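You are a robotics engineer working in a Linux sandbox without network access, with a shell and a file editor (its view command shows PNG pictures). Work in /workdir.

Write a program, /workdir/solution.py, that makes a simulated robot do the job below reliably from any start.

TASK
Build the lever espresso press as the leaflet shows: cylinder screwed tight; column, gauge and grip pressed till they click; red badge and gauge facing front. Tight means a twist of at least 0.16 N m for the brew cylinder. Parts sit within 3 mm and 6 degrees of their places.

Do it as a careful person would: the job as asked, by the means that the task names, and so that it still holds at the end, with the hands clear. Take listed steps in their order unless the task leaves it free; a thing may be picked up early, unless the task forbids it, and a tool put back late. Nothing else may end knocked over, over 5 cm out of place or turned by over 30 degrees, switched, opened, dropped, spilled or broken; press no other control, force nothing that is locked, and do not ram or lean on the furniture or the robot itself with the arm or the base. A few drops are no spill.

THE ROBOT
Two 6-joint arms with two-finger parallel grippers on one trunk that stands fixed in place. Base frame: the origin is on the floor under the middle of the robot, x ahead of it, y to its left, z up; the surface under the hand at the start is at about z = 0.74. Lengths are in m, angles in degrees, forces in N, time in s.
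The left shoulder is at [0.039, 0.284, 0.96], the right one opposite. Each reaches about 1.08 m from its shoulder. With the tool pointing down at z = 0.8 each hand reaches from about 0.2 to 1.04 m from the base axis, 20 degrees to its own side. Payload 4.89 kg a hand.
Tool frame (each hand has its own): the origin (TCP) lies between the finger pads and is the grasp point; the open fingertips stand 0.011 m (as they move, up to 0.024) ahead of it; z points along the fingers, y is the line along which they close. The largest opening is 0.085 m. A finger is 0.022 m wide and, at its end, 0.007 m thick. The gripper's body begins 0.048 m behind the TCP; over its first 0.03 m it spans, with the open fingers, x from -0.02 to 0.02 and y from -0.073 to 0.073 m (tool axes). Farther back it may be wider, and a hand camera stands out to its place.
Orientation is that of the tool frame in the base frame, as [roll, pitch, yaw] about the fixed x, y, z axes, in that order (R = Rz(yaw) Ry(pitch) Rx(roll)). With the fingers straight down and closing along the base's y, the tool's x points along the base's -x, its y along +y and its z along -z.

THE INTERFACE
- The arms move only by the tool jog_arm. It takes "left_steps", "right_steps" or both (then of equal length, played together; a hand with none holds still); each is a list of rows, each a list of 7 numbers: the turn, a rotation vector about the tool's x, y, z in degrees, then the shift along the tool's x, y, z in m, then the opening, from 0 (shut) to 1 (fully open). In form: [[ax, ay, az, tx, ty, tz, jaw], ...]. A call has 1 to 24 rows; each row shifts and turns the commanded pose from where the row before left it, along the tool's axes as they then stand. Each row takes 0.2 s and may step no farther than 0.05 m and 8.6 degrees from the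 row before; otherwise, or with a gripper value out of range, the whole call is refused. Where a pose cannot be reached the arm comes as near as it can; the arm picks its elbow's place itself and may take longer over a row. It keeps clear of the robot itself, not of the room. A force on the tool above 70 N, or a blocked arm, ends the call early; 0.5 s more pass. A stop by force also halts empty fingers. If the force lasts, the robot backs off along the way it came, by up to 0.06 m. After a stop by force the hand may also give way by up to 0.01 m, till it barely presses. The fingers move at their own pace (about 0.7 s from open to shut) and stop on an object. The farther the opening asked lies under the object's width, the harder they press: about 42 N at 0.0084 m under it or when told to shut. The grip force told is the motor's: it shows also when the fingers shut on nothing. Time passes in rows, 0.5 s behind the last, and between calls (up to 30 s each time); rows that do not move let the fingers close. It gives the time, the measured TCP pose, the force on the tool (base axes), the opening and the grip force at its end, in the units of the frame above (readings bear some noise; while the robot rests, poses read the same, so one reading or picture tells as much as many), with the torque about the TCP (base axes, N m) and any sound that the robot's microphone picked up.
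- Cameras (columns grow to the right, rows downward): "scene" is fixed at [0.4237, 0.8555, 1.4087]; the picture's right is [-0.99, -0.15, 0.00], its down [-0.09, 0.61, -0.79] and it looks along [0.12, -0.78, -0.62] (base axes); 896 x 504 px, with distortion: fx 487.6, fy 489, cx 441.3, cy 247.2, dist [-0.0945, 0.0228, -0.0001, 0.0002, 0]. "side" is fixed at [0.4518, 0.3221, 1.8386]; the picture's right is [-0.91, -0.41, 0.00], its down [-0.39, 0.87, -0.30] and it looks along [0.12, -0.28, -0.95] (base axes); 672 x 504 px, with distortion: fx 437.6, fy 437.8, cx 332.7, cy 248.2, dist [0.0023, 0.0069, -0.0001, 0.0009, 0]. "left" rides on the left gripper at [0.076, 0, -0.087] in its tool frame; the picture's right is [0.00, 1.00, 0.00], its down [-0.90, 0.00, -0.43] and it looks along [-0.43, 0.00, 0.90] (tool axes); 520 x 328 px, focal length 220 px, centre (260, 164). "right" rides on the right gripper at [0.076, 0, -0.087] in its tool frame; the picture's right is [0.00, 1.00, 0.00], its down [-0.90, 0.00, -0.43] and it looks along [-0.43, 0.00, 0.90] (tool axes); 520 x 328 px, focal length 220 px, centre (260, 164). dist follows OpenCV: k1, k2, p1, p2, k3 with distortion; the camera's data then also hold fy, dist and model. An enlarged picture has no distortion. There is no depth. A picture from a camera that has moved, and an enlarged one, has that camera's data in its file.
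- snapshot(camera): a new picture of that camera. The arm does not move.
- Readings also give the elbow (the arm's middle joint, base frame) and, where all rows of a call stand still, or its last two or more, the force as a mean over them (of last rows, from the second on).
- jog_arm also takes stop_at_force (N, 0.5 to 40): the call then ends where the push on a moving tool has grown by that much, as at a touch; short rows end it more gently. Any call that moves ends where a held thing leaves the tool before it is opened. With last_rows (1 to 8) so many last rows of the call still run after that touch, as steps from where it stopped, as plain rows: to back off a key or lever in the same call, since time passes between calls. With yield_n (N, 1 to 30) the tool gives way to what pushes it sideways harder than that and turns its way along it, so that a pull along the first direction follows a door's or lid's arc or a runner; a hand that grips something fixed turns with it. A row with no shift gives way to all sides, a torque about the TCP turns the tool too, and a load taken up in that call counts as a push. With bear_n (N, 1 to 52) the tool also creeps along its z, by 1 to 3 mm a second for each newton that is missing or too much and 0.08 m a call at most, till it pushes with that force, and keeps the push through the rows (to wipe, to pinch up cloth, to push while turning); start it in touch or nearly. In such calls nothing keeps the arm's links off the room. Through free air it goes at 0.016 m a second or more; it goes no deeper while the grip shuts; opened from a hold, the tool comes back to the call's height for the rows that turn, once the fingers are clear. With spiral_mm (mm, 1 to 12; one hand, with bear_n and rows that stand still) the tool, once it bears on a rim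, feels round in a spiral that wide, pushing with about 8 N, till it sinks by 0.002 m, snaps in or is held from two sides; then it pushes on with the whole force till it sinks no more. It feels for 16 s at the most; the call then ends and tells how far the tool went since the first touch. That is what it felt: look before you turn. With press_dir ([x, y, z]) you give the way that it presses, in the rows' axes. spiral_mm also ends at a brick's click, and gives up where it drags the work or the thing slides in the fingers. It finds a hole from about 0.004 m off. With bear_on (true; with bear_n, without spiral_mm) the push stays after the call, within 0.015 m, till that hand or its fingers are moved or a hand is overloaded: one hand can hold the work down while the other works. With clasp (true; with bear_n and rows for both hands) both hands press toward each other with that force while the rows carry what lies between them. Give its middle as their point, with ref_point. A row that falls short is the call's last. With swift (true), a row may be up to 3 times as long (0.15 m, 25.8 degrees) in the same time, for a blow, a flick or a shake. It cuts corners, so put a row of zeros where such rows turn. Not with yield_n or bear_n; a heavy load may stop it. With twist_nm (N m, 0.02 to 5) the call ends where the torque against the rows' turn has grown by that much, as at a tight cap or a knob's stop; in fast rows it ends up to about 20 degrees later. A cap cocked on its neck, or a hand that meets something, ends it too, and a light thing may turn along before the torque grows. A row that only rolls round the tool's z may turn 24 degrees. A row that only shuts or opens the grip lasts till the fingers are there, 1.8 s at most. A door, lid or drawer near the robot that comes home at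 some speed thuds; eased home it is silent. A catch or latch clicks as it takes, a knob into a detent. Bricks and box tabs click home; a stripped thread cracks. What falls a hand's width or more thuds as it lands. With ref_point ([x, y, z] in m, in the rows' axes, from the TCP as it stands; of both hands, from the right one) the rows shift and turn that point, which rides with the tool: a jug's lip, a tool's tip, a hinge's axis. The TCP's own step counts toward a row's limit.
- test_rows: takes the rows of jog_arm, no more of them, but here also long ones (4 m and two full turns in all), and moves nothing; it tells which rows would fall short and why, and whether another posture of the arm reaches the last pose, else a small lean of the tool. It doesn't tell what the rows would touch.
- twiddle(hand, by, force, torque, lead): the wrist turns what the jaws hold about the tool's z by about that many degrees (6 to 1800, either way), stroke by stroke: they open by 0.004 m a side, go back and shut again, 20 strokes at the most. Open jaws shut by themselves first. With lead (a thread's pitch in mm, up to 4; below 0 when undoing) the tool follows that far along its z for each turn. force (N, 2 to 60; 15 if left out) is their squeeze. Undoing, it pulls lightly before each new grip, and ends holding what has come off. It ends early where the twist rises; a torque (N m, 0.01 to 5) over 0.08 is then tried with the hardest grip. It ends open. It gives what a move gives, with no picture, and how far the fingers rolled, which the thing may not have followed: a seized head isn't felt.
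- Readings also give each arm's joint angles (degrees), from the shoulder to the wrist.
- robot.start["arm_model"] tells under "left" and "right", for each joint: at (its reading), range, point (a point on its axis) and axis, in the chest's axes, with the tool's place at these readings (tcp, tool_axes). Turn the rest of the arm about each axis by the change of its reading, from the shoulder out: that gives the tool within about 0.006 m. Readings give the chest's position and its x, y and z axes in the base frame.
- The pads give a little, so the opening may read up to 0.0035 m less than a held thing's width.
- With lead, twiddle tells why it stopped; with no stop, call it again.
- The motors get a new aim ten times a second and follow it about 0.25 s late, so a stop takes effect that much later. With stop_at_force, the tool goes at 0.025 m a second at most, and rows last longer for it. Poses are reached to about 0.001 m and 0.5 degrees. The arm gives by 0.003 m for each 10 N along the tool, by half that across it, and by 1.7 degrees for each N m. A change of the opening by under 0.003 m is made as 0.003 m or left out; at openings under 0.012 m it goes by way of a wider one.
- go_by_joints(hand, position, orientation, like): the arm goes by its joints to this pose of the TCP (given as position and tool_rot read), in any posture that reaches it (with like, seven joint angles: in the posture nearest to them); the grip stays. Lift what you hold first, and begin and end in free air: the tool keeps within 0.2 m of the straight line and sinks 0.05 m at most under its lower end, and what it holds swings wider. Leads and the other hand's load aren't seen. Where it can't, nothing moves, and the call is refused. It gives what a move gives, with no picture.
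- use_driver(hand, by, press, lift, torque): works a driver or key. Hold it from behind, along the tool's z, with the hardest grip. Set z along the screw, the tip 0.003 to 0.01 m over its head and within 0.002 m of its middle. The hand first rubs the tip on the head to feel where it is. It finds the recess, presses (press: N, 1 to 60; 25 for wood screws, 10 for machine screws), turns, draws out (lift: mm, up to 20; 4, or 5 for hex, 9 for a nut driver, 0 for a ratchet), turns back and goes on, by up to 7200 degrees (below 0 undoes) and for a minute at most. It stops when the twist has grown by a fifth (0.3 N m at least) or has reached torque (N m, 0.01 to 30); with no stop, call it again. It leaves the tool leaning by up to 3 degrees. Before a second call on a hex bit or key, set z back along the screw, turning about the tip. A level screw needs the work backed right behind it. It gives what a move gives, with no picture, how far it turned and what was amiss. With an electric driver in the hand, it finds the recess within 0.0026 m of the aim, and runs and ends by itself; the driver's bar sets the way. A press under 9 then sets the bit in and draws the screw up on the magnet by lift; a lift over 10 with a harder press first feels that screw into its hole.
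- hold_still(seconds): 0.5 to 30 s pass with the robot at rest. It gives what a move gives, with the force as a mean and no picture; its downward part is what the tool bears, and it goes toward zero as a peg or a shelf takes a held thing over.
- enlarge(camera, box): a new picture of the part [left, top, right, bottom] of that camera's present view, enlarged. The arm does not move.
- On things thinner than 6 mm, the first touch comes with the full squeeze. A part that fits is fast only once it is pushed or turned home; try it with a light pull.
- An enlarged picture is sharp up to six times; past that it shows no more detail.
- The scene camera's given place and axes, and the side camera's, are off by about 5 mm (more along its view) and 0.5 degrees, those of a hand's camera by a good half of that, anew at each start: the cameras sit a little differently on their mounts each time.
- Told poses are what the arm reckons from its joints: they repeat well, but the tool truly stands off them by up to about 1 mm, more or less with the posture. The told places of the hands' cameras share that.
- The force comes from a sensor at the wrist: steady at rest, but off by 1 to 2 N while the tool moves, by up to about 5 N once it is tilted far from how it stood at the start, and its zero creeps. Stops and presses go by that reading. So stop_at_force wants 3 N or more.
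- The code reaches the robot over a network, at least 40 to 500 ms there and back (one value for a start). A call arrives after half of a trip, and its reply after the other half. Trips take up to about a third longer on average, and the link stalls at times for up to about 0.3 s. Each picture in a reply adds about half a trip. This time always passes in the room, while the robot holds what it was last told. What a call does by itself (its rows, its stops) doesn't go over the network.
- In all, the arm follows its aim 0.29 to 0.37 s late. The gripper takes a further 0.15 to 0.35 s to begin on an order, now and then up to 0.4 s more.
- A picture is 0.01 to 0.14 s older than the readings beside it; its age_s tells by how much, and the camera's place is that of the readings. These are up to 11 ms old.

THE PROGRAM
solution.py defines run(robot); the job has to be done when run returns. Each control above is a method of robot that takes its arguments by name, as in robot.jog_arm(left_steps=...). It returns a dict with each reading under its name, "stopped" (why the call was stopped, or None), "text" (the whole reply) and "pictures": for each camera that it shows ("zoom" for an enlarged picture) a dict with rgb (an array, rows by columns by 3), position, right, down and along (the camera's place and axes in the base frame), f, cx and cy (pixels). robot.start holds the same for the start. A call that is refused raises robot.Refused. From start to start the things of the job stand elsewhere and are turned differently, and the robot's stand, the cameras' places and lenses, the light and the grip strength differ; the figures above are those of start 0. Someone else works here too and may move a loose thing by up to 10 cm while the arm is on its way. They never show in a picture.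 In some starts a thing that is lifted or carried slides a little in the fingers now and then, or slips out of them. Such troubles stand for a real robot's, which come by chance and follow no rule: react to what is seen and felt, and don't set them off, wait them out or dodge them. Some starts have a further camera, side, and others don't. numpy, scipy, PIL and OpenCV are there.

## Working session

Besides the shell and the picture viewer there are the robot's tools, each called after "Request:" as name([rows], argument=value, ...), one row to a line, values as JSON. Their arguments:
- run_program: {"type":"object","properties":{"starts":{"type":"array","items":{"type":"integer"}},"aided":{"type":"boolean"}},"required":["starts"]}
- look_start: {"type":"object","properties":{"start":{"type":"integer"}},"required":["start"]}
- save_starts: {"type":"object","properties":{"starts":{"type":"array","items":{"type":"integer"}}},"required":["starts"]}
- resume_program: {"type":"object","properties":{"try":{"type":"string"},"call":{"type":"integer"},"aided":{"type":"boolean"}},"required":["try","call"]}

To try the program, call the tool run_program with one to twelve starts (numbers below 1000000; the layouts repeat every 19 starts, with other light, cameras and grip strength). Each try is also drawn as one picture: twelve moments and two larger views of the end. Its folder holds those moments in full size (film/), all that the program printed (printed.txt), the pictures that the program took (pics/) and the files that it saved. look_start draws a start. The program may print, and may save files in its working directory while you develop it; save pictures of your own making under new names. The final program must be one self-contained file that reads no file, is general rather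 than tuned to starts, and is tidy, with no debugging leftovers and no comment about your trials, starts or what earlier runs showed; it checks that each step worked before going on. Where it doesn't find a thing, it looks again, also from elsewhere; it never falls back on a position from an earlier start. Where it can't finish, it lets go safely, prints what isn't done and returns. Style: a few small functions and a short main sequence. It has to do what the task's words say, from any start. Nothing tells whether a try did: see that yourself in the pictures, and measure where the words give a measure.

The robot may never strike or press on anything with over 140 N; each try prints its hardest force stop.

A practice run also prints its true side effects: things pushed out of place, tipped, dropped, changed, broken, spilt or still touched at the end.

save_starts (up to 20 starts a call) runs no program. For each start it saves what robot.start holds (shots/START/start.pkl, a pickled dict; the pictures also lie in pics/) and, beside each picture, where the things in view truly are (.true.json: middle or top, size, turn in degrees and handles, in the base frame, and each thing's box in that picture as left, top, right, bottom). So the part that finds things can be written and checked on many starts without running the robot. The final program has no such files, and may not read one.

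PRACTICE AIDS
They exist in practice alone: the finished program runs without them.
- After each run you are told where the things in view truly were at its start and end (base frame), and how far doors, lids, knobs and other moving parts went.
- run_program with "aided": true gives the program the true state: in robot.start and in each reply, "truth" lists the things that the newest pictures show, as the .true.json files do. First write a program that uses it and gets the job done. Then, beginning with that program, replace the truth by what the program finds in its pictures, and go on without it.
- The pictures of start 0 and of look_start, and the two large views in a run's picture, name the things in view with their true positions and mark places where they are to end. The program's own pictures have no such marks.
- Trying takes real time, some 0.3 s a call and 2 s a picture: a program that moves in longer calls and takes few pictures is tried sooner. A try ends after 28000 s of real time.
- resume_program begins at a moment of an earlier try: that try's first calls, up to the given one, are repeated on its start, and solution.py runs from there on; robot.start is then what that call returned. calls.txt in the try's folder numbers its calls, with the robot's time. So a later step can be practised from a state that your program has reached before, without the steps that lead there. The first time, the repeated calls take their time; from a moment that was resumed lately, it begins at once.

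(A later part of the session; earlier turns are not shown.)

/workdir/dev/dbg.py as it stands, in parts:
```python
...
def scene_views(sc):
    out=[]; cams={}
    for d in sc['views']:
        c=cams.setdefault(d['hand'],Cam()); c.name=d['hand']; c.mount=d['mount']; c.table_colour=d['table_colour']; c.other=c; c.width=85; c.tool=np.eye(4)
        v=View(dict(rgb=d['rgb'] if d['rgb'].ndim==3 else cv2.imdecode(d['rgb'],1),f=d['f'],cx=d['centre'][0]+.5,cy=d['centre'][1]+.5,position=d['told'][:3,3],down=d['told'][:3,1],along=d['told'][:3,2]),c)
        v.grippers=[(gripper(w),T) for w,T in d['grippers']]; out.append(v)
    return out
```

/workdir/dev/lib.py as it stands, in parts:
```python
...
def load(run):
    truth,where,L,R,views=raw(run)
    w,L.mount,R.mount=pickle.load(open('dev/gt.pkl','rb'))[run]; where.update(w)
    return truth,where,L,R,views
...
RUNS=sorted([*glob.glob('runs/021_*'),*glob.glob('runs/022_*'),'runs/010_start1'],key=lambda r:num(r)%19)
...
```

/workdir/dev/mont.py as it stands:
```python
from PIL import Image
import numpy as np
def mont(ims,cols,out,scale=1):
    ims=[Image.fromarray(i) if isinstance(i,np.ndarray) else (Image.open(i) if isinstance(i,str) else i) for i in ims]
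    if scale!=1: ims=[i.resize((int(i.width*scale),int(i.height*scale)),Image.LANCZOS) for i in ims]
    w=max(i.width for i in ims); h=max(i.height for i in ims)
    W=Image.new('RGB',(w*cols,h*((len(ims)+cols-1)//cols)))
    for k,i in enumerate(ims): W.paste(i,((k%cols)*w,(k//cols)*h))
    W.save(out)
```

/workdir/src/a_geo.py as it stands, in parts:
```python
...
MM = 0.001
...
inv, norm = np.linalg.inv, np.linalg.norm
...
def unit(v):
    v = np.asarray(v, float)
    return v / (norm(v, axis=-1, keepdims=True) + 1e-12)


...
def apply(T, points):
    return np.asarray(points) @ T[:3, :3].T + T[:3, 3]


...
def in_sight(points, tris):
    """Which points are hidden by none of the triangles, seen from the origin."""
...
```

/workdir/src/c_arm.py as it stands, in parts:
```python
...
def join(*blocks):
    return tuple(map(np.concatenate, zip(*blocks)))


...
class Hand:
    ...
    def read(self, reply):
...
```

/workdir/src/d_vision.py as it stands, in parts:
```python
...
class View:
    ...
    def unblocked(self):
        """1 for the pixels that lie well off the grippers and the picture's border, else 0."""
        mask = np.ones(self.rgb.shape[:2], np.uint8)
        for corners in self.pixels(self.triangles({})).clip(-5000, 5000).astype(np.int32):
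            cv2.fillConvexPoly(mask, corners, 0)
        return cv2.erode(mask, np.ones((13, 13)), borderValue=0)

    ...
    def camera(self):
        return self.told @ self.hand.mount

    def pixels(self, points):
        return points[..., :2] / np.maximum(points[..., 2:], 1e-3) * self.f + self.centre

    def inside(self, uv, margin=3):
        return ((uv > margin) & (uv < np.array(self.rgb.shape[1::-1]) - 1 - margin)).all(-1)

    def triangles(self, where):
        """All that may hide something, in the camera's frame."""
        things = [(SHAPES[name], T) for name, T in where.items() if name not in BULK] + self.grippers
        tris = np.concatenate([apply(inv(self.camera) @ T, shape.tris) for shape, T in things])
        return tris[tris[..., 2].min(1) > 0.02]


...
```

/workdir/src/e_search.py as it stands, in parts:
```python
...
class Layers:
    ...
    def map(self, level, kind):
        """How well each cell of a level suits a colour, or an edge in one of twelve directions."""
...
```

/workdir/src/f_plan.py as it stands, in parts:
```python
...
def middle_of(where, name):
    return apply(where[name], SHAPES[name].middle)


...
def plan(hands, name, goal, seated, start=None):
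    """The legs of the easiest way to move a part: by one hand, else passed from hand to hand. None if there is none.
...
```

Request:
run_program(starts=[3,4,5,6], aided=true)

```text
start 3: the program ran to its end; ended at 1534 s after 776 calls; force stops 0; side effects: none; picture: runs/024_start3/film.png
truly, at the start (base frame, m): press foot middle [0.511, 0.034, 0.765], turned -81.0 degrees; drip pan middle [0.456, 0.411, 0.757], turned 173.0 degrees; drip grate middle [0.521, 0.275, 0.753], turned -137.0 degrees; enamel beaker middle [0.484, 0.181, 0.774], turned -107.0 degrees; brew arm middle [0.673, 0.216, 0.766], turned -130.0 degrees; press basket middle [0.473, -0.124, 0.764], turned -93.0 degrees; shower plate middle [0.638, -0.38, 0.752], turned 125.0 degrees; heat sleeve middle [0.574, -0.146, 0.764], turned -98.0 degrees; piston middle [0.565, -0.248, 0.782], turned -88.0 degrees; lever middle [0.634, -0.229, 0.759], turned 2.0 degrees; hinge pin middle [0.69, -0.301, 0.758], turned -177.0 degrees; column middle [0.671, 0.33, 0.766], turned 85.0 degrees; brew cylinder middle [0.478, -0.291, 0.777], turned -98.0 degrees; pressure gauge middle [0.552, -0.307, 0.76], turned -138.0 degrees; lever grip middle [0.685, -0.18, 0.762], turned 2.0 degrees; frame board middle [0.588, 0.302, 0.757], turned -92.0 degrees
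truly, at the end (base frame, m): press foot middle [0.548, 0.027, 0.765], turned -90.0 degrees; drip pan middle [0.531, 0.026, 0.766], turned 90.0 degrees; drip grate middle [0.531, 0.025, 0.773], turned -90.0 degrees; enamel beaker middle [0.531, 0.025, 0.803], turned -117.0 degrees; brew arm middle [0.561, 0.01, 0.869], turned -90.0 degrees; press basket middle [0.53, 0.026, 0.858], turned -91.0 degrees; shower plate middle [0.53, 0.026, 0.873], turned 161.0 degrees; heat sleeve middle [0.53, 0.026, 0.897], turned -85.0 degrees; piston middle [0.529, 0.026, 0.911], turned -49.0 degrees; lever middle [0.536, 0.027, 0.953], turned -90.0 degrees; hinge pin middle [0.605, 0.017, 0.955], turned 170.0 degrees; column middle [0.605, 0.027, 0.863], turned -90.0 degrees; brew cylinder middle [0.53, 0.027, 0.893], turned 130.0 degrees; pressure gauge middle [0.53, -0.029, 0.892], turned -90.0 degrees; lever grip middle [0.455, 0.027, 0.951], turned -90.0 degrees; lever board middle [0.577, -0.248, 0.749], turned -88.0 degrees
1] moved [-0.07 -0.03 -0.13] [ 0.02  0.03 -0.05] vs truth [-0.3 -0.6 -0.3] tilt 91
[671] lever: advance left 17.2 [-0.5 -3.6  0.4] 
[672] lever: advance left 5.8 [-1.1 -1.5 -0.1] 
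[673] lever: advance left -0.1 [-0.2 -1.6  0.2] stopped in row 9 (right hand): force
[678] lever: check [0.8  0.74] moved [-0.84 -0.72 -0.33] [ 0.2  -0.57  1.82] vs truth [-0.1 -0.3  0.1] tilt 92
[678] == pin clock 1341 cpu 153
[685] pin: inspect 0.73 0.73 moved [-1.46 -2.07 -1.  ] [ 9.96  2.95 -3.23] vs truth [ 0.6  0.6 -1.1] tilt 90
[685] pin: plan right(3,0)
[688] pin: pre-grasp 0.62 moved [0.36 0.16 0.19] [-0.04 -0.24  0.  ] vs truth [ 0.2  0.8 -0.9] tilt 90
[692] pin: width 17.6 of 17.7 force [-0.6 -0.7  0.1]
[697] pin: line up [0.72 0.64] moved [ 0.77  0.67 -1.42] [-1.57 -0.84  0.07] vs truth [-0.3  0.3 -0.1] tilt 92
[704] pin: line up [0.71 0.63] moved [ 0.02 -0.04  0.45] [-0.18 -0.15  0.01] vs truth [-0.4  0.1  0.4] tilt 91
[710] pin: advance left 22.4 [-1.1 -0.3 -0.5] 
[711] pin: advance left 6.0 [-0.9 -1.  -0.8] 
[712] pin: advance left 0.5 [-1.3 -2.   0. ] stopped in row 9 (right hand): force
[717] pin: check [0.72 0.72] moved [ 0.13 -1.38 -0.45] [-0.64  0.64 -0.  ] vs truth [-0.2  0.1 -0.6] tilt 92
[717] == grip clock 1413 cpu 161
[724] grip: inspect 0.77 0.69 moved [ 0.8  -0.06  0.31] [1.57 0.23 2.03] vs truth [ 0.4  0.8 -0.3] tilt 90
[724] grip: plan right(1,2)
[728] grip: pre-grasp 0.64 moved [ 0.17 -0.13 -0.06] [-0.12 -0.07 -0.01] vs truth [ 0.6  0.9 -0.4] tilt 90
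[731] grip: width 25.5 of 25.8 force [-0.3 -0.7  0.3]
[738] grip: line up [0.7 0.6] moved [-0.03  0.25  0.53] [0.4  0.43 0.01] vs truth [ 0.5 -0.1 -0. ] tilt 92
[745] grip: line up [0.72 0.63] moved [-0.03 -0.05 -0.11] [-0.02 -0.02  0.01] vs truth [-0.1  0.4  0.2] tilt 92
[751] grip: advance left 34.3 [-0.6 -0.7 -0.1] 
[752] grip: advance left 11.0 [-0.8 -0.6  0.5] 
[753] grip: advance left 1.2 [-2.2 -0.4 -0.1] stopped in row 14 (right hand): force
[761] grip: squeeze left 1.2 [-4.5 -0.5  0.1] [ 4.1 -2.1  0.1]
[762] grip: squeeze left 1.1 [-8.4 -0.4  0.8] [ 7.4 -2.6  0.5]
[763] grip: squeeze left 1.0 [-11.7  -0.8   1.2] [11.  -2.3  0.1]
[764] grip: squeeze left 1.1 [-11.9  -0.7   1.5] [14.  -1.9  0.3]
   [765] SOUND ['heard: snap']
[765] grip: squeeze left 0.2 [-13.6  -0.4   1.8] [18.6 -4.2 -0.2]
[766] grip: relax [-8.7 -0.2  0.6] [ 8.1 -2.8  0. ]
[774] grip: check [0.66 0.68] moved [ 0.16  1.01 -0.35] [-0.47  0.05 -0.  ] vs truth [1.1 0.3 0.7] tilt 92
The press is built.
[774] == end clock 1524 cpu 171

start 4: the program ran to its end; ended at 1610 s after 794 calls; force stops 0; side effects: none; picture: runs/024_start4/film.png
truly, at the start (base frame, m): press foot middle [0.657, 0.007, 0.765], turned -114.0 degrees; drip pan middle [0.509, 0.359, 0.757], turned 49.0 degrees; drip grate middle [0.638, 0.294, 0.753], turned 141.0 degrees; enamel beaker middle [0.54, 0.201, 0.774], turned -141.0 degrees; brew arm middle [0.797, 0.221, 0.766], turned -39.0 degrees; press basket middle [0.514, -0.175, 0.764], turned 16.0 degrees; shower plate middle [0.552, -0.241, 0.753], turned -89.0 degrees; heat sleeve middle [0.643, -0.175, 0.764], turned 172.0 degrees; piston middle [0.64, -0.244, 0.782], turned -89.0 degrees; lever middle [0.71, -0.226, 0.759],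 turned 1.0 degrees; hinge pin middle [0.764, -0.299, 0.758], turned -179.0 degrees; column middle [0.738, 0.362, 0.766], turned 151.0 degrees; brew cylinder middle [0.597, -0.33, 0.777], turned 131.0 degrees; pressure gauge middle [0.805, -0.357, 0.756], turned 66.0 degrees; lever grip middle [0.761, -0.178, 0.762], turned 1.0 degrees; frame board middle [0.646, 0.314, 0.757], turned -82.0 degrees
truly, at the end (base frame, m): press foot middle [0.571, 0.034, 0.765], turned -90.0 degrees; drip pan middle [0.554, 0.033, 0.766], turned 90.0 degrees; drip grate middle [0.554, 0.034, 0.773], turned 90.0 degrees; enamel beaker middle [0.554, 0.033, 0.803], turned -162.0 degrees; brew arm middle [0.585, 0.017, 0.869], turned -89.0 degrees; press basket middle [0.554, 0.033, 0.858], turned 37.0 degrees; shower plate middle [0.553, 0.033, 0.873], turned -55.0 degrees; heat sleeve middle [0.553, 0.033, 0.897], turned -176.0 degrees; piston middle [0.553, 0.034, 0.911], turned -56.0 degrees; lever middle [0.56, 0.034, 0.953], turned -89.0 degrees; hinge pin middle [0.628, 0.025, 0.955], turned 9.0 degrees; column middle [0.629, 0.034, 0.863], turned -89.0 degrees; brew cylinder middle [0.553, 0.033, 0.893], turned -3.0 degrees; pressure gauge middle [0.554, -0.023, 0.892], turned -89.0 degrees; lever grip middle [0.479, 0.033, 0.951], turned -89.0 degrees; frame board middle [0.646, 0.314, 0.757], turned -82.0 degrees
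it sank and bears again, or is held from two sides
[686] lever: advance left -0.4 [-0.5 -0.9  3.2] 
[691] lever: check [0.84 0.75] moved [ 0.31 -0.29  0.96] [0.22 0.13 1.18] vs truth [ 0.2 -0.1  0.5] tilt 92
[691] == pin clock 1394 cpu 161
[699] pin: inspect 0.74 0.70 moved [1.08 2.26 0.24] [-1.92  2.97  0.36] vs truth [ 0.4  0.1 -0.1] tilt 90
[699] pin: plan right(2,15)
[702] pin: pre-grasp 0.70 moved [ 0.29 -0.26  0.43] [ 0.18 -0.05  0.  ] vs truth [ 0.1  0.5 -0.3] tilt 90
[706] pin: width 17.5 of 17.7 force [-0.9 -0.2  1.2]
[711] pin: line up [0.67 0.72] moved [-0.22  0.08 -0.25] [-0.75  0.3  -0.12] vs truth [-0.   0.5 -0.1] tilt 92
[718] pin: line up [0.69 0.72] moved [ 0.1  -0.1   0.14] [ 0.55  0.17 -0.16] vs truth [ 0.7  0.1 -0.3] tilt 91
[724] pin: advance left 26.3 [-1.9  0.5 -0.7] stopped in row 8 (right hand): force
[725] pin: spiral left -0.1 [ 1.8 -3.4 -2.9] the right tool went since the first touch: [0.0009, 0.0003, 0.0003]
[726] pin: advance left -0.1 [-0.7 -0.6 -0.8] stopped in row 3 (right hand): force
[731] pin: check [0.72 0.69] moved [ 0.31 -1.64 -0.04] [ 0.35 -0.2  -0.  ] vs truth [-0.5  0.8 -0.9] tilt 92
[731] == grip clock 1486 cpu 169
[738] grip: inspect 0.74 0.70 moved [-0.13  1.95  0.55] [2.9  0.31 7.75] vs truth [0.8 0.7 0.1] tilt 90
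[738] grip: plan right(6,2)
[741] grip: pre-grasp 0.83 moved [-0.35 -0.6  -0.89] [-0.6   0.14 -0.  ] vs truth [ 0.5  1.6 -0.5] tilt 90
[747] grip: width 25.8 of 25.8 force [ 0.4 -0.3  0. ]
[754] grip: line up [0.8  0.63] moved [-0.11  0.59  0.95] [ 1.07 -0.23 -0.23] vs truth [0.4 0.4 0.1] tilt 93
[761] grip: line up [0.69 0.66] moved [-0.1   0.2   0.45] [ 0.21  0.29 -0.08] vs truth [-0.4  0.8  0.8] tilt 92
[767] grip: advance left 35.2 [-0.2 -0.1 -0.3] 
[768] grip: advance left 10.4 [-0.6 -0.4 -0.2] 
[769] grip: advance left 0.8 [-1.5 -0.3 -0.5] stopped in row 13 (right hand): force
[777] grip: squeeze left 0.7 [-4.1  0.1  0.1] [3.6 2.1 0.1]
[778] grip: squeeze left 0.7 [-8.1 -0.2  0.9] [7.8 0.6 0.1]
[779] grip: squeeze left 0.6 [-10.9  -0.5   1.3] [11.7 -1.1  0.2]
[780] grip: squeeze left 0.6 [-14.2  -0.4   1.8] [15.7  0.3  0.1]
[781] grip: squeeze left 0.6 [-13.9  -0.4   2. ] [15.7 -0.2 -0.1]
   [782] SOUND ['heard: snap']
[782] grip: squeeze left -0.2 [-16.   -0.7   2.1] [19.3 -1.3  0.2]
[783] grip: relax [-8.4 -0.3  0.5] [11.5 -0.9  0.3]
[792] grip: check [0.72 0.72] moved [-0.24  0.14 -1.62] [-0.6   0.07 -0.  ] vs truth [ 1.  -0.1  0.2] tilt 92
The press is built.
[792] == end clock 1600 cpu 179

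start 5: the program ran to its end; ended at 1935 s after 934 calls; force stops 0; side effects: none; picture: runs/024_start5/film.png
truly, at the start (base frame, m): press foot middle [0.67, 0.026, 0.765], turned 91.0 degrees; drip pan middle [0.543, 0.429, 0.757], turned -67.0 degrees; drip grate middle [0.543, 0.294, 0.753], turned -134.0 degrees; enamel beaker middle [0.587, 0.119, 0.765], turned -171.0 degrees; brew arm middle [0.747, 0.187, 0.766], turned 179.0 degrees; press basket middle [0.539, -0.119, 0.764], turned 1.0 degrees; shower plate middle [0.521, -0.301, 0.753], turned 16.0 degrees; heat sleeve middle [0.654, -0.144, 0.764], turned -91.0 degrees; piston middle [0.539, -0.194, 0.782], turned 154.0 degrees; lever middle [0.72, -0.218, 0.759], turned -1.0 degrees; hinge pin middle [0.771, -0.293, 0.758], turned 179.0 degrees; column middle [0.762, 0.456, 0.765], turned -134.0 degrees; brew cylinder middle [0.623, -0.341, 0.777], turned 163.0 degrees; pressure gauge middle [0.681, -0.325, 0.758], turned -1.0 degrees; lever grip middle [0.774, -0.172, 0.762], turned -1.0 degrees; frame board middle [0.667, 0.311, 0.757], turned -89.0 degrees
truly, at the end (base frame, m): press foot middle [0.57, -0.005, 0.765], turned -90.0 degrees; drip pan middle [0.553, -0.005, 0.766], turned -90.0 degrees; drip grate middle [0.554, -0.005, 0.773], turned -90.0 degrees; enamel beaker middle [0.554, -0.006, 0.803], turned -61.0 degrees; brew arm middle [0.583, -0.021, 0.869], turned -90.0 degrees; press basket middle [0.552, -0.004, 0.858], turned 43.0 degrees; shower plate middle [0.552, -0.004, 0.873], turned 54.0 degrees; heat sleeve middle [0.552, -0.004, 0.897], turned -69.0 degrees; piston middle [0.552, -0.004, 0.911], turned 169.0 degrees; lever middle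 [0.558, -0.007, 0.953], turned -89.0 degrees; hinge pin middle [0.627, -0.015, 0.955], turned 3.0 degrees; column middle [0.627, -0.005, 0.863], turned -90.0 degrees; brew cylinder middle [0.552, -0.004, 0.893], turned 15.0 degrees; pressure gauge middle [0.552, -0.06, 0.892], turned 90.0 degrees; lever grip middle [0.477, -0.009, 0.951], turned -88.0 degrees
] grip: line up [0.74 0.6 ] moved [-0.42  0.92  1.11] [0.1  0.1  0.17] vs truth [-1.2  0.6  1.6] tilt 92
[860] grip: line up [0.75 0.61] moved [-0.2  -0.22 -0.46] [ 0.01 -0.04  0.07] vs truth [-0.3  0.5  1.2] tilt 91
[866] grip: advance left 37.9 [-0.6  1.4 -0.5] stopped in row 8 (right hand): force
[867] grip: spiral left 37.6 [-5.1  1.1 -1.2] the right tool went since the first touch: [0.0003, -0.0027, -0.0002]
[868] grip: advance left 37.8 [-1.2  1.1 -0.6] stopped in row 3 (right hand): force
[869] grip: spiral left 37.8 [-3.9  0.6 -0.4] the right tool went since the first touch: [0.0, -0.0023, 0.0006]
[870] grip: advance left 37.9 [-0.9  0.5 -0.9] stopped in row 3 (right hand): force
[871] grip: spiral left 37.7 [-2.7  1.1 -1.2] the right tool went since the first touch: [0.0001, -0.0023, 0.0004]
Trouble: the grip did not go in.
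[876] grip: inspect 0.56 0.69 moved [ 0.36 -0.81 -0.04] [ 0.01 -0.    0.17] vs truth [ 0.1 -0.3 -0. ] tilt 0
[883] grip: regard 0.64 moved [-0.35 -0.37 -0.92] [-0.73 -0.23  4.7 ] vs truth [ 0.7 -0.2  1.1] tilt 92
[883] grip: plan right(3,3)
[888] grip: line up [0.78 0.58] moved [ 0.79 -0.84 -0.11] [ 1.   -0.13 -0.25] vs truth [ 1.1 -0.8 -0.2] tilt 93
[895] grip: line up [0.73 0.59] moved [-0.15 -0.29  0.01] [ 0.09 -0.15 -0.1 ] vs truth [ 0.5 -0.  -0.1] tilt 92
[901] grip: advance left 36.3 [-3.3  0.2 -0.5] 
[902] grip: advance left 36.3 [-1.2  0.7 -0.7] stopped in row 2 (right hand): force
[903] grip: spiral left -0.4 [-1.5  0.5 -0.4] the right tool went since the first touch: [0.0365, -0.0005, 0.0011] | stopped in row 4 (right hand): it sank and bears again, or is held from two sides
[904] grip: advance left -0.5 [-1.5  0.8 -0.5] stopped in row 3 (right hand): force
[913] grip: squeeze left -0.4 [-3.   0.4 -0.3] [ 5.   0.4 -1.2]
[914] grip: squeeze left -0.5 [-7.1  0.1  0.3] [ 8.7 -0.3 -1.2]
[915] grip: squeeze left -0.5 [-10.    0.2   1.3] [12.8 -1.7 -0.9]
[916] grip: squeeze left -0.5 [-13.3   0.2   1.7] [16.6 -0.9 -0.8]
[917] grip: squeeze left -0.6 [-16.2   0.3   2.2] [16.7 -1.  -1.1]
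[918] grip: squeeze left -0.6 [-16.    0.6   2.5] [20.1 -2.3 -1.3]
[919] grip: squeeze left -0.7 [-20.    0.4   3.3] [23.6 -3.5 -1.5]
   [920] SOUND ['heard: snap']
[920] grip: squeeze left -1.6 [-20.6   0.2   2.6] [27.2 -2.7 -1.5]
[921] grip: relax [-12.4   1.    1.4] [16.4 -1.2 -1.1]
[932] grip: check [0.67 0.64] moved [ 0.54  0.12 -1.89] [0.39 0.64 0.  ] vs truth [ 1.4  0.3 -0.2] tilt 92
The press is built.
[932] == end clock 1924 cpu 211

start 6: the program ran to its end; ended at 2576 s after 1138 calls; force stops 0; side effects: none; picture: runs/024_start6/film.png
truly, at the start (base frame, m): press foot middle [0.761, -0.073, 0.765], turned 1.0 degrees; drip pan middle [0.712, 0.314, 0.757], turned 42.0 degrees; drip grate middle [0.606, 0.14, 0.753], turned 98.0 degrees; enamel beaker middle [0.55, 0.072, 0.769], turned -166.0 degrees; brew arm middle [0.723, 0.137, 0.766], turned -3.0 degrees; press basket middle [0.631, -0.224, 0.764], turned -144.0 degrees; shower plate middle [0.598, -0.35, 0.753], turned -167.0 degrees; heat sleeve middle [0.713, -0.264, 0.764], turned -96.0 degrees; piston middle [0.676, -0.349, 0.782], turned -120.0 degrees; lever middle [0.773, -0.343, 0.759], turned -6.0 degrees; hinge pin middle [0.818, -0.423, 0.758], turned 174.0 degrees; column middle [0.821, 0.283, 0.766], turned -158.0 degrees; brew cylinder middle [0.597, -0.463, 0.777], turned -81.0 degrees; pressure gauge middle [0.688, -0.412, 0.758], turned -93.0 degrees; lever grip middle [0.831, -0.302, 0.762], turned -6.0 degrees; frame board middle [0.708, 0.186, 0.757], turned -89.0 degrees
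truly, at the end (base frame, m): press foot middle [0.616, -0.084, 0.765], turned -90.0 degrees; drip pan middle [0.599, -0.084, 0.766], turned 90.0 degrees; drip grate middle [0.599, -0.084, 0.773], turned 91.0 degrees; enamel beaker middle [0.599, -0.084, 0.803], turned -160.0 degrees; brew arm middle [0.63, -0.1, 0.869], turned -90.0 degrees; press basket middle [0.599, -0.084, 0.859], turned -120.0 degrees; shower plate middle [0.599, -0.085, 0.874], turned -139.0 degrees; heat sleeve middle [0.597, -0.084, 0.897], turned -84.0 degrees; piston middle [0.626, -0.159, 0.754], turned -99.0 degrees; lever middle [0.773, -0.343, 0.759], turned -6.0 degrees; hinge pin middle [0.818, -0.423, 0.758], turned 174.0 degrees; column middle [0.674, -0.084, 0.863], turned -90.0 degrees; brew cylinder middle [0.598, -0.084, 0.893], turned 140.0 degrees; pressure gauge middle [0.688, -0.412, 0.758], turned -93.0 degrees; lever grip middle [0.831, -0.302, 0.762], turned -6.0 degrees
 0.5 0. ] tilt 0
[1077] piston: inspect 0.65 0.56 moved [0.07 0.33 0.01] [-1.06  0.3   4.65] vs truth [-1.2  1.   0.1] tilt 103
[1081] piston: inspect 0.70 0.61 moved [ 0.39 -0.34 -0.3 ] [0.01 0.03 0.15] vs truth [ 0.3 -0.5 -0.2] tilt 90
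Trouble: the lever is in the way.
[1085] piston: inspect 0.71 0.67 moved [ 0.15 -0.24 -0.01] [ 0.    0.   -0.03] vs truth [0.3 0.4 0. ] tilt 0
[1089] piston: inspect 0.70 0.61 moved [-0.14 -0.16 -0.24] [ 0.01 -0.03  0.28] vs truth [ 0.2 -0.3 -0.4] tilt 90
Trouble: the lever is in the way.
[1093] piston: inspect 0.71 0.66 moved [-0.  -0.2 -0. ] [ 0.   -0.    0.03] vs truth [ 0.1  0.4 -0. ] tilt 0
[1097] piston: inspect 0.70 0.63 moved [ 0.12  0.03 -0.04] [0.03 0.   0.25] vs truth [ 0.3 -0.3 -0.4] tilt 90
Trouble: the lever is in the way.
[1101] piston: inspect 0.73 0.69 moved [ 0.03 -0.15  0.  ] [-0.    0.    0.02] vs truth [-0.1  0.3  0. ] tilt 0
[1105] piston: inspect 0.69 0.62 moved [ 0.01 -0.    0.02] [-0.01  0.02 -0.49] vs truth [ 0.3 -0.3 -0.4] tilt 90
Trouble: the lever is in the way.
[1109] piston: inspect 0.72 0.68 moved [0.21 0.38 0.01] [ 0. -0. -0.] vs truth [0.3 0.1 0. ] tilt 0
[1113] piston: inspect 0.69 0.62 moved [-0.02 -0.13 -0.04] [ 0.05 -0.02  0.4 ] vs truth [ 0.3 -0.2 -0.5] tilt 90
Trouble: the lever is in the way.
[1117] piston: inspect 0.71 0.68 moved [-0.32  0.01 -0.02] [-0.    0.   -0.01] vs truth [ 0.3  0.5 -0. ] tilt 0
[1121] piston: inspect 0.80 0.60 moved [-0.02 -0.34  0.01] [ 0.03  0.05 -0.57] vs truth [ 0.3 -0.2 -0.8] tilt 90
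Trouble: the lever is in the way.
[1125] piston: inspect 0.72 0.68 moved [-0.14  0.14 -0.  ] [ 0.    0.   -0.01] vs truth [ 0.5  0.6 -0. ] tilt 0
[1129] piston: inspect 0.69 0.62 moved [-0.01  0.56  0.37] [0.03 0.03 0.2 ] vs truth [ 0.3 -0.6 -0.3] tilt 90
Trouble: the lever is in the way.
[1133] piston: inspect 0.74 0.69 moved [ 0.15 -0.16  0.02] [ 0.   -0.   -0.02] vs truth [0.3 0.4 0. ] tilt 0
[1137] piston: inspect 0.67 0.62 moved [ 0.23 -0.11 -0.38] [-0.1  -0.02 -0.2 ] vs truth [ 0.5 -0.2 -0.4] tilt 90
Trouble: the lever is in the way.
Trouble: gave up on the lever.
Traceback (most recent call last):
  File "solution.py", line 1600, in run
    persist(assemble, hands, steps[0], steps[0])
    ~~~~~~~^^^^^^^^^^^^^^^^^^^^^^^^^^^^^^^^^^^^^
  File "solution.py", line 1377, in persist
    raise Trouble(f'gave up on the {name}')
<run_path>.Trouble: gave up on the piston
Stopped: gave up on the piston. Not done: piston, gauge, lever, pin, grip.
[1137] == end clock 2566 cpu 825
```

```bash
cd /workdir
cat > dev/tr.sh <<'EOF'
#!/bin/bash
# the notable lines of runs
for d in "$@"; do echo "## $d"; grep -i "trouble\|LOST\|STOPPED [[]\|WRONG\|touched\|spiral\|doubtful\|thud\|crack\|wide\|regard\|Error\|== end\|plan.*(.*(" $d/printed.txt | grep -v "^  \|^<run" | sed 's/the [a-z]* tool went since the first touch//; s/| stopped in row . ([a-z]* hand): it sank.*/SANK/' | cut -c1-${W:-130} | head -${N:-40}; done
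EOF
bash dev/tr.sh runs/024_start{3,4,5}; grep -n "piston" runs/024_start6/printed.txt | cut -c1-230 | head -50
```

```text
## runs/024_start3
[57] explore: doubtful []
[151] grate: spiral left -0.1 [0.7 1.4 0.8] : [0.0001, 0.0007, -0.0052] SANK
[201] column: plan left(4,42) right(48,0)
[576] piston: spiral left -0.1 [ 1.1 -0.2  3.9] : [-0.0001, -0.0015, -0.0008]
[589] gauge: plan right(4,45) left(45,1)
[629] gauge: spiral left 1.4 [ 1.  13.5  5.9] : [0.0008, -0.0015, 0.0001]
[774] == end clock 1524 cpu 171
## runs/024_start4
[56] explore: doubtful []
[202] column: plan left(3,35) right(55,15)
[301] arm: spiral left -0.1 [-0.6  0.3 -0.9] : [-0.0003, -0.0002, -0.0001] SANK
[339] basket: spiral left 4.1 [-0.8 -0.4  1.2] : [0.0006, -0.0002, 0.0001] SANK
[564] piston: spiral left 1.1 [-0.7 -1.  -0.4] : [-0.002, 0.0, 0.0004] SANK
[577] gauge: plan right(7,53) left(52,1)
[645] lever: LOST at [ 0.71 -0.15  0.8 ] width 0.0 stopped in row 1 (right hand): the held thing left the tool
Trouble: the lever slipped out of the fingers.
[685] lever: spiral left -0.4 [-0.4 -1.   1.1] : [0.0, -0.001, -0.0225] SANK
[725] pin: spiral left -0.1 [ 1.8 -3.4 -2.9] : [0.0009, 0.0003, 0.0003]
[792] == end clock 1600 cpu 179
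## runs/024_start5
[56] explore: doubtful []
WRONG gauge [ 0.67 -0.33  0.76] [0.681, -0.325, 0.758]
Trouble: the basket is not where it was.
[389] plate: spiral left 0.2 [-0.4  0.8  0.8] : [0.0, 0.0026, 0.0] SANK
[582] gauge: plan right(0,46) left(44,1)
[627] gauge: spiral left 1.6 [ 4.7 -6.9  2.9] : [-0.0012, -0.0003, 0.0001]
[673] lever: spiral left -0.4 [0.7 0.9 1. ] : [-0.0023, -0.0003, -0.0228] SANK
[718] pin: spiral left 17.1 [ 8.8 -4.   0.9] : [-0.0005, 0.0012, -0.0005]
[720] pin: spiral left 16.1 [ 7.2 -3.2  1.4] : [0.0007, 0.0009, -0.001]
Trouble: the pin did not go in.
[730] pin: regard 0.69 moved [ 0.87  1.58 -1.73] [-4.62 -1.14  3.48] vs truth [ 0.2 -0.2  0.5] tilt 92
[769] pin: spiral left 17.8 [1.5 0.6 0.1] : [-0.0009, 0.0002, -0.0038] SANK
[771] pin: spiral left 16.7 [ 6.9 -2.9 -1.5] : [-0.0003, 0.0013, 0.0017]
[773] pin: spiral left 8.4 [-0.3  0.  -0.2] : [0.0036, 0.0084, 0.0015] SANK
Trouble: the pin did not go in.
[783] pin: regard 0.69 moved [ 0.28  0.94 -1.86] [ 1.95  0.35 -2.75] vs truth [ 0.1 -0.   0.5] tilt 86
[822] pin: spiral left 1.1 [ 0.3 -1.   0.6] : [0.0003, 0.0254, -0.0002] SANK
[867] grip: spiral left 37.6 [-5.1  1.1 -1.2] : [0.0003, -0.0027, -0.0002]
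[869] grip: spiral left 37.8 [-3.9  0.6 -0.4] : [0.0, -0.0023, 0.0006]
[871] grip: spiral left 37.7 [-2.7  1.1 -1.2] : [0.0001, -0.0023, 0.0004]
Trouble: the grip did not go in.
[883] grip: regard 0.64 moved [-0.35 -0.37 -0.92] [-0.73 -0.23  4.7 ] vs truth [ 0.7 -0.2  1.1] tilt 92
[903] grip: spiral left -0.4 [-1.5  0.5 -0.4] : [0.0365, -0.0005, 0.0011] SANK
[932] == end clock 1924 cpu 211
112:[530] == piston clock 966 cpu 119
113:[538] piston: inspect 0.79 0.80 moved [ 0.26 -0.05  0.  ] [ 0.3  -0.39  1.83] vs truth [0.  0.2 0.3] tilt 0
114:[538] piston: plan right(0,1)
115:[541] piston: pre-grasp 0.67 moved [ 0.23 -0.28  0.24] [-0.1  -0.04 -0.  ] vs truth [0.4 0.2 0.5] tilt 0
116:[548] piston: width 15.0 of 14.8 force [-0.6  0.1  0.2]
118:[551] piston: LOST at [ 0.62 -0.14  0.98] width 0.0 heard: thud | stopped in row 6 (right hand): the held thing left the tool
119:Trouble: the piston slipped out of the fingers.
120:[557] piston: inspect 0.69 0.71 moved [-0.09  0.13 -0.  ] [ 0.   -0.01 -0.09] vs truth [ 0.2  0.6 -0. ] tilt 0
121:[561] piston: inspect 0.22 0.37 moved [-16.43 -14.95   7.12] [ -9.09 -22.3  -54.28] vs truth [-7.  -1.6 35. ] tilt 103
122:[569] piston: wide vs truth [-0.4  0.8  0.6] tilt 103
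123:[575] piston: inspect 0.62 0.56 moved [-0.06 -0.64  0.82] [ 3.74 -1.14  3.66] vs truth [-1.1  1.  -0.2] tilt 103
124:[579] piston: inspect 0.73 0.67 moved [ 1.57 -0.34 -2.74] [  18.16 -178.65    8.39] vs truth [ 0.2 -0.5 -0.1] tilt 90
126:[587] piston: inspect 0.73 0.69 moved [0.05 0.13 0.02] [-0.   -0.    0.02] vs truth [0.4 0.5 0. ] tilt 0
127:[591] piston: inspect 0.77 0.61 moved [ 0.19 -0.68 -0.3 ] [0.19 0.07 0.38] vs truth [ 0.4 -0.2 -0.8] tilt 90
129:[595] piston: inspect 0.72 0.68 moved [-0.11 -0.05 -0.02] [ 0.    0.   -0.03] vs truth [ 0.3  0.7 -0. ] tilt 0
130:[599] piston: inspect 0.72 0.61 moved [0.15 0.22 0.08] [-0.06 -0.04  0.35] vs truth [ 0.6 -0.3 -0.6] tilt 90
132:[603] piston: inspect 0.72 0.69 moved [0.13 0.01 0.01] [-0.   -0.    0.01] vs truth [0.3 0.5 0. ] tilt 0
133:[607] piston: inspect 0.69 0.61 moved [-0.3   0.23  0.09] [-0.01  0.05 -0.63] vs truth [ 0.3 -0.4 -0.3] tilt 90
135:[611] piston: inspect 0.73 0.69 moved [-0.01 -0.25 -0.  ] [ 0. -0. -0.] vs truth [ 0.1  0.5 -0. ] tilt 0
136:[615] piston: inspect 0.69 0.62 moved [ 0.01 -0.01  0.  ] [0.09 0.02 0.07] vs truth [ 0.3 -0.4 -0.3] tilt 90
138:[619] piston: inspect 0.73 0.68 moved [ 0.08 -0.11 -0.  ] [ 0.   -0.    0.01] vs truth [-0.   0.5 -0. ] tilt 0
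139:[623] piston: inspect 0.72 0.60 moved [ 0.07 -0.15 -0.14] [-0.05 -0.1   0.62] vs truth [ 0.4 -0.2 -0.5] tilt 90
141:[627] piston: inspect 0.73 0.68 moved [0.38 0.18 0.01] [ 0.   -0.   -0.03] vs truth [0.1 0.1 0. ] tilt 0
142:[631] piston: inspect 0.69 0.60 moved [0.08 0.62 0.32] [-0.06  0.07 -0.54] vs truth [ 0.4 -0.6  0.1] tilt 90
144:[635] piston: inspect 0.70 0.66 moved [-0.16  0.27 -0.  ] [-0.  0. -0.] vs truth [0.4 0.2 0. ] tilt 0
145:[639] piston: inspect 0.73 0.62 moved [-0.06 -0.79 -0.29] [0.17 0.01 0.12] vs truth [ 0.4 -0.3 -0.6] tilt 90
148:[643] piston: inspect 0.73 0.69 moved [-0.02 -0.21 -0.  ] [-0.   -0.    0.05] vs truth [0.2 0.3 0. ] tilt 0
149:[647] piston: inspect 0.64 0.56 moved [-0.33 -0.07 -0.05] [-0.31  0.   -5.57] vs truth [-1.   1.3 -0.3] tilt 103
150:[651] piston: inspect 0.73 0.67 moved [-0.06  0.12  0.21] [-0.13 -0.01  0.27] vs truth [ 0.3 -0.5 -0.5] tilt 90
152:[657] piston: inspect 0.74 0.72 moved [-0.08  0.35  0.01] [-0.   -0.   -0.03] vs truth [0.6 0.3 0. ] tilt 0
153:[663] piston: inspect 0.72 0.62 moved [-0.26  0.87  0.39] [-0.01 -0.03 -0.61] vs truth [-0.  -0.8  0.3] tilt 90
155:[669] piston: inspect 0.73 0.72 moved [-0.02 -0.13 -0.  ] [-0.    0.    0.03] vs truth [0.4 0.4 0. ] tilt 0
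156:[675] piston: inspect 0.83 0.62 moved [ 0.42 -1.21 -0.66] [ 0.04  0.04 -0.16] vs truth [ 0.5 -0.2 -0.9] tilt 90
158:[681] piston: inspect 0.73 0.70 moved [ 0.09 -0.13  0.01] [ 0.   -0.   -0.02] vs truth [0.3 0.3 0. ] tilt 0
159:[687] piston: inspect 0.73 0.61 moved [-0.27  0.89  0.53] [-0.01 -0.02  0.18] vs truth [ 0.2 -0.7  0. ] tilt 90
161:[693] piston: inspect 0.74 0.71 moved [-0.07 -0.04 -0.01] [ 0.    0.   -0.02] vs truth [0.3 0.3 0. ] tilt 0
162:[699] piston: inspect 0.73 0.62 moved [-0.02 -0.01 -0.24] [-0.02 -0.01  0.1 ] vs truth [ 0.2 -0.5  0. ] tilt 90
164:[705] piston: inspect 0.72 0.71 moved [-0.21  0.58 -0.02] [ 0.  0. -0.] vs truth [ 0.8  0.6 -0. ] tilt 0
165:[711] piston: inspect 0.73 0.60 moved [0.17 0.16 0.04] [-0.02 -0.02 -0.16] vs truth [ 0.3 -0.5  0.2] tilt 90
167:[717] piston: inspect 0.72 0.71 moved [ 0.15 -0.37  0.01] [-0.   -0.    0.01] vs truth [ 0.5  0.4 -0. ] tilt 0
168:[723] piston: inspect 0.74 0.62 moved [-0.11 -0.59 -0.1 ] [ 0.06  0.05 -0.06] vs truth [ 0.2 -0.4 -0.4] tilt 90
170:[729] piston: inspect 0.76 0.72 moved [-0.19  0.04 -0.01] [ 0.    0.   -0.03] vs truth [ 0.5  0.6 -0. ] tilt 0
171:[735] piston: inspect 0.82 0.62 moved [ 0.02 -0.46 -0.38] [-0.08 -0.03 -0.09] vs truth [ 0.3 -0.1 -0.9] tilt 90
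174:[741] piston: inspect 0.72 0.70 moved [ 0.16 -0.3   0.03] [-0.   -0.    0.04] vs truth [0.2 0.4 0. ] tilt 0
175:[745] piston: inspect 0.62 0.54 moved [0.4  0.85 0.25] [-0.49  0.09  1.63] vs truth [-1.5  1.   0.5] tilt 103
176:[749] piston: inspect 0.69 0.61 moved [-0.02  0.73  0.43] [-0.02  0.01  0.32] vs truth [ 0.2 -0.5 -0.1] tilt 90
178:[753] piston: inspect 0.72 0.68 moved [ 0.02 -0.06 -0.01] [ 0.    0.   -0.01] vs truth [0.2 0.4 0. ] tilt 0
179:[757] piston: inspect 0.70 0.62 moved [ 0.18 -0.22 -0.01] [ 0.1   0.01 -0.13] vs truth [ 0.4 -0.5 -0.4] tilt 90
181:[761] piston: inspect 0.73 0.69 moved [ 0.22 -0.01  0.  ] [0.   0.   0.03] vs truth [0.1 0.2 0. ] tilt 0
182:[765] piston: inspect 0.70 0.62 moved [-0.13  0.14 -0.09] [0.02 0.06 0.11] vs truth [ 0.3 -0.4 -0.2] tilt 90
```

```bash
cd /workdir && grep "gauge:" runs/024_start5/printed.txt | cut -c1-170; python3 - <<'EOF'
exec(open('dev/lib.py').read())
rows=[]
for run in('024_start5','024_start4'):
    scs=[s for s in pickle.load(open(f'runs/{run}/scenes.pkl','rb')) if s['tag']=='gauge']
    ims=[]
    for sc in scs:
        for v in scene_views(sc):
            p=apply(inv(v.camera),middle_of(sc['where'],'gauge')); u=v.pixels(p); r=int(0.036*v.f/p[2])
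            im=cv2.getRectSubPix(v.rgb,(2*r,2*r),tuple(map(float,u))); ims.append(cv2.resize(im,(200,200),interpolation=cv2.INTER_CUBIC))
    ims=(ims+[ims[0]*0]*12)[:12]; rows+=[np.hstack(ims[:6]),np.hstack(ims[6:])]
cv2.imwrite('t.png',np.vstack(rows)[...,::-1])
EOF
```

```text
[582] gauge: inspect 0.72 0.72 moved [ 8.76 -0.04  8.89] [ 126.68   -0.03 -127.68] vs truth [-0.4  0.1 -0. ] tilt 90
[582] gauge: plan right(0,46) left(44,1)
[586] gauge: pre-grasp 0.67 moved [-0.46  0.38  0.3 ] [-0.18 -0.16 -0.14] vs truth [ 0.1 -0.2 -0.4] tilt 90
[591] gauge: width 40.1 of 40.2 force [ 0.3  0.9 -0.1]
[600] gauge: pre-grasp 0.82 moved [-0.2  -0.18  0.62] [ 0.38 -0.32  0.09] vs truth [ 0.  -0.8 -0.1] tilt 44
[604] gauge: width 18.0 of 18 force [ 2.9 -0.2 -1.4]
[613] gauge: line up [0.72 0.77] moved [-0.02  0.1   0.76] [-0.36 -0.81 -0.09] vs truth [-0.   0.2  0.1] tilt 1
[620] gauge: line up [0.73 0.76] moved [ 0.27  0.11 -0.07] [ 0.21 -0.06 -0.02] vs truth [ 0.4 -0.3  0. ] tilt 2
[626] gauge: advance left 5.7 [ 0.  -0.8 -0.3] stopped in row 9 (left hand): force
[627] gauge: spiral left 1.6 [ 4.7 -6.9  2.9] the left tool went since the first touch: [-0.0012, -0.0003, 0.0001]
[628] gauge: advance left 1.9 [ 2.1 -3.6  0. ] stopped in row 4 (left hand): force
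[629] gauge: bear 15 z 919.1 force [ 3.9 -6.3 12.6] 
[630] gauge: bear 28 z 918.6 force [ 1.6 -4.1 26.3] 
[631] gauge: bear 40 z 917.3 force [ 0.3 -2.9 38.2] heard: snap
[636] gauge: check [0.76 0.71] moved [ 0.12 -0.01 -0.7 ] [-0.29  0.55  0.29] vs truth [ 0.4  0.7 -0.5] tilt 1
```

View /workdir/t.png

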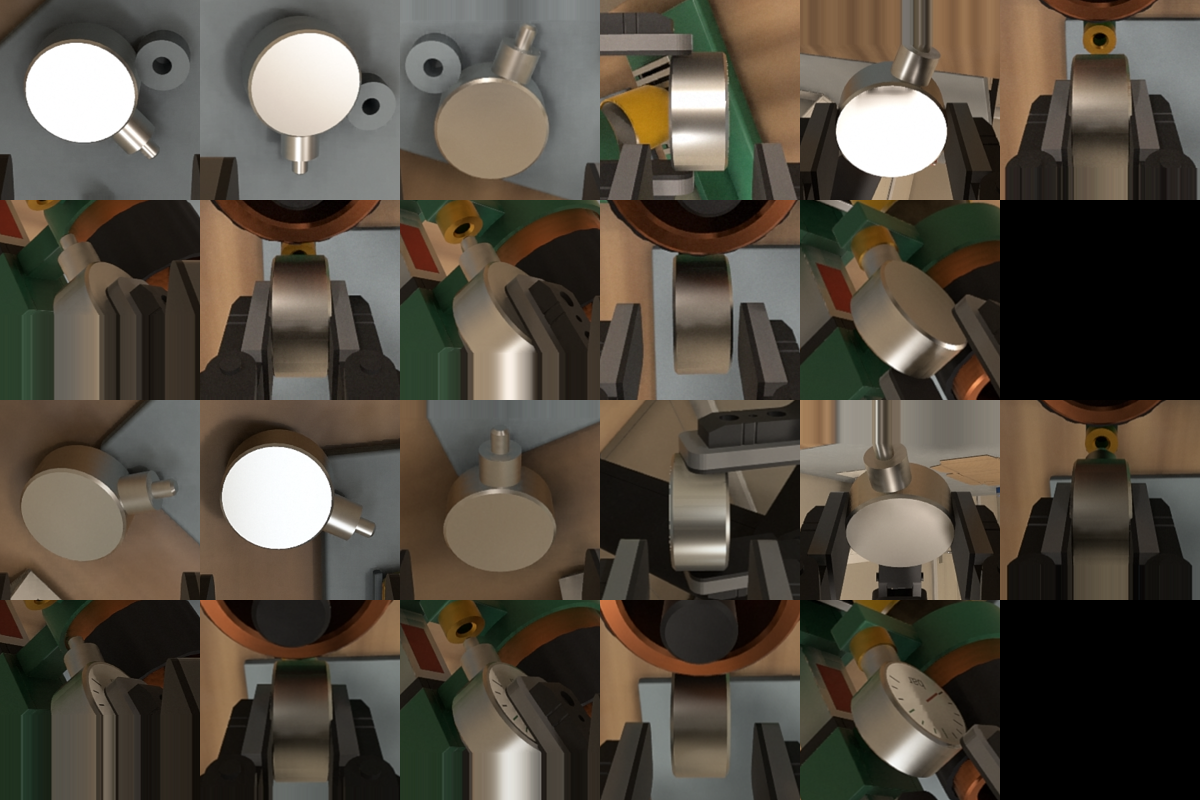

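```bash
cd /workdir && export OMP_NUM_THREADS=1 OPENBLAS_NUM_THREADS=1 && cat > dev/t.py <<'EOF'
exec(open('dev/lib.py').read())
disc=np.array([(x,0,z) for x,z in product(np.arange(-17,17.1,0.7),repeat=2) if np.hypot(x,z)<17])
def marks(view,where):
    out=[]
    grey=view.image.mean(2); size=int(2.5*MM*view.f/norm(view.camera[:3,3]-where['gauge'][:3,3]))|1
    dark=cv2.morphologyEx(grey,cv2.MORPH_BLACKHAT,np.ones((max(size,5),)*2))/grey
    for side in(-1,1):
        p=apply(inv(view.camera)@where['gauge'],(disc+(0,9.1*side,38))*MM); uv=view.pixels(p)
        seen=view.inside(uv)&in_sight(p,view.triangles(where))
        u,v=np.rint(uv[seen]).astype(int).T; ok=view.unblocked[v,u]>0; u,v=u[ok],v[ok]
        facing=-side*where['gauge'][:3,1]@unit(apply(where['gauge'],(0,0,.038))-view.camera[:3,3])
        if len(u)>100: out.append(f"{'dial' if side<0 else 'back'} n{len(u)} f{facing:.2f} {np.percentile(dark[v,u],95)*100:.1f}")
    return out
for run in sorted(glob.glob('runs/0[12]*/scenes.pkl')):
    scs=[s for s in pickle.load(open(run,'rb')) if s['names'][0]=='gauge']
    if scs: print(run[5:-11],' | '.join(sc['msg'][:4]+' '+o for sc in scs for v in scene_views(sc) for o in marks(v,sc['where'])))
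o=[]
for run in RUNS:
    truth,where,L,R,views=load(run)
    o+=[m for v in views if v.tag.endswith('gauge') for m in marks(v,where)]
print(sorted(o,key=lambda s:-float(s.split()[-1]))[:8],len(o))
EOF
python3 dev/t.py
```

```text
019_start1 insp back n1846 f0.91 0.2 | insp back n1846 f0.90 0.5 | pre- back n1846 f0.89 0.6 | pre- dial n475 f0.04 3.3 | pre- back n1272 f0.82 0.2 | line dial n157 f0.46 10.6 | line dial n117 f0.46 15.4 | chec dial n1149 f0.45 14.5
023_start2 insp back n1846 f0.90 0.4 | insp back n1846 f0.89 0.8 | pre- back n1846 f0.88 0.9 | pre- back n1342 f0.80 0.6 | chec dial n1590 f0.44 11.4
024_start3 insp back n1846 f0.91 0.3 | insp back n1846 f0.86 0.4 | pre- back n1846 f0.88 0.8 | pre- back n1801 f0.81 0.8 | chec dial n1416 f0.42 7.8
024_start4 insp back n1846 f0.78 0.5 | insp back n1846 f0.93 0.2 | pre- back n1846 f0.75 0.5 | pre- back n744 f0.66 0.2 | line dial n104 f0.45 3.6 | chec dial n1734 f0.43 10.4
024_start5 insp dial n1846 f0.90 0.1 | insp dial n1846 f0.92 0.1 | pre- dial n1846 f0.90 0.4 | pre- dial n1541 f0.83 0.1 | chec dial n1515 f0.42 0.4
['back n1846 f0.74 3.2', 'back n1846 f0.75 1.5', 'back n1846 f0.89 1.3', 'back n1846 f0.64 1.1', 'back n1846 f0.93 1.1', 'back n1846 f0.60 1.1', 'back n1846 f0.90 1.1', 'back n1846 f0.91 1.1'] 44
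```

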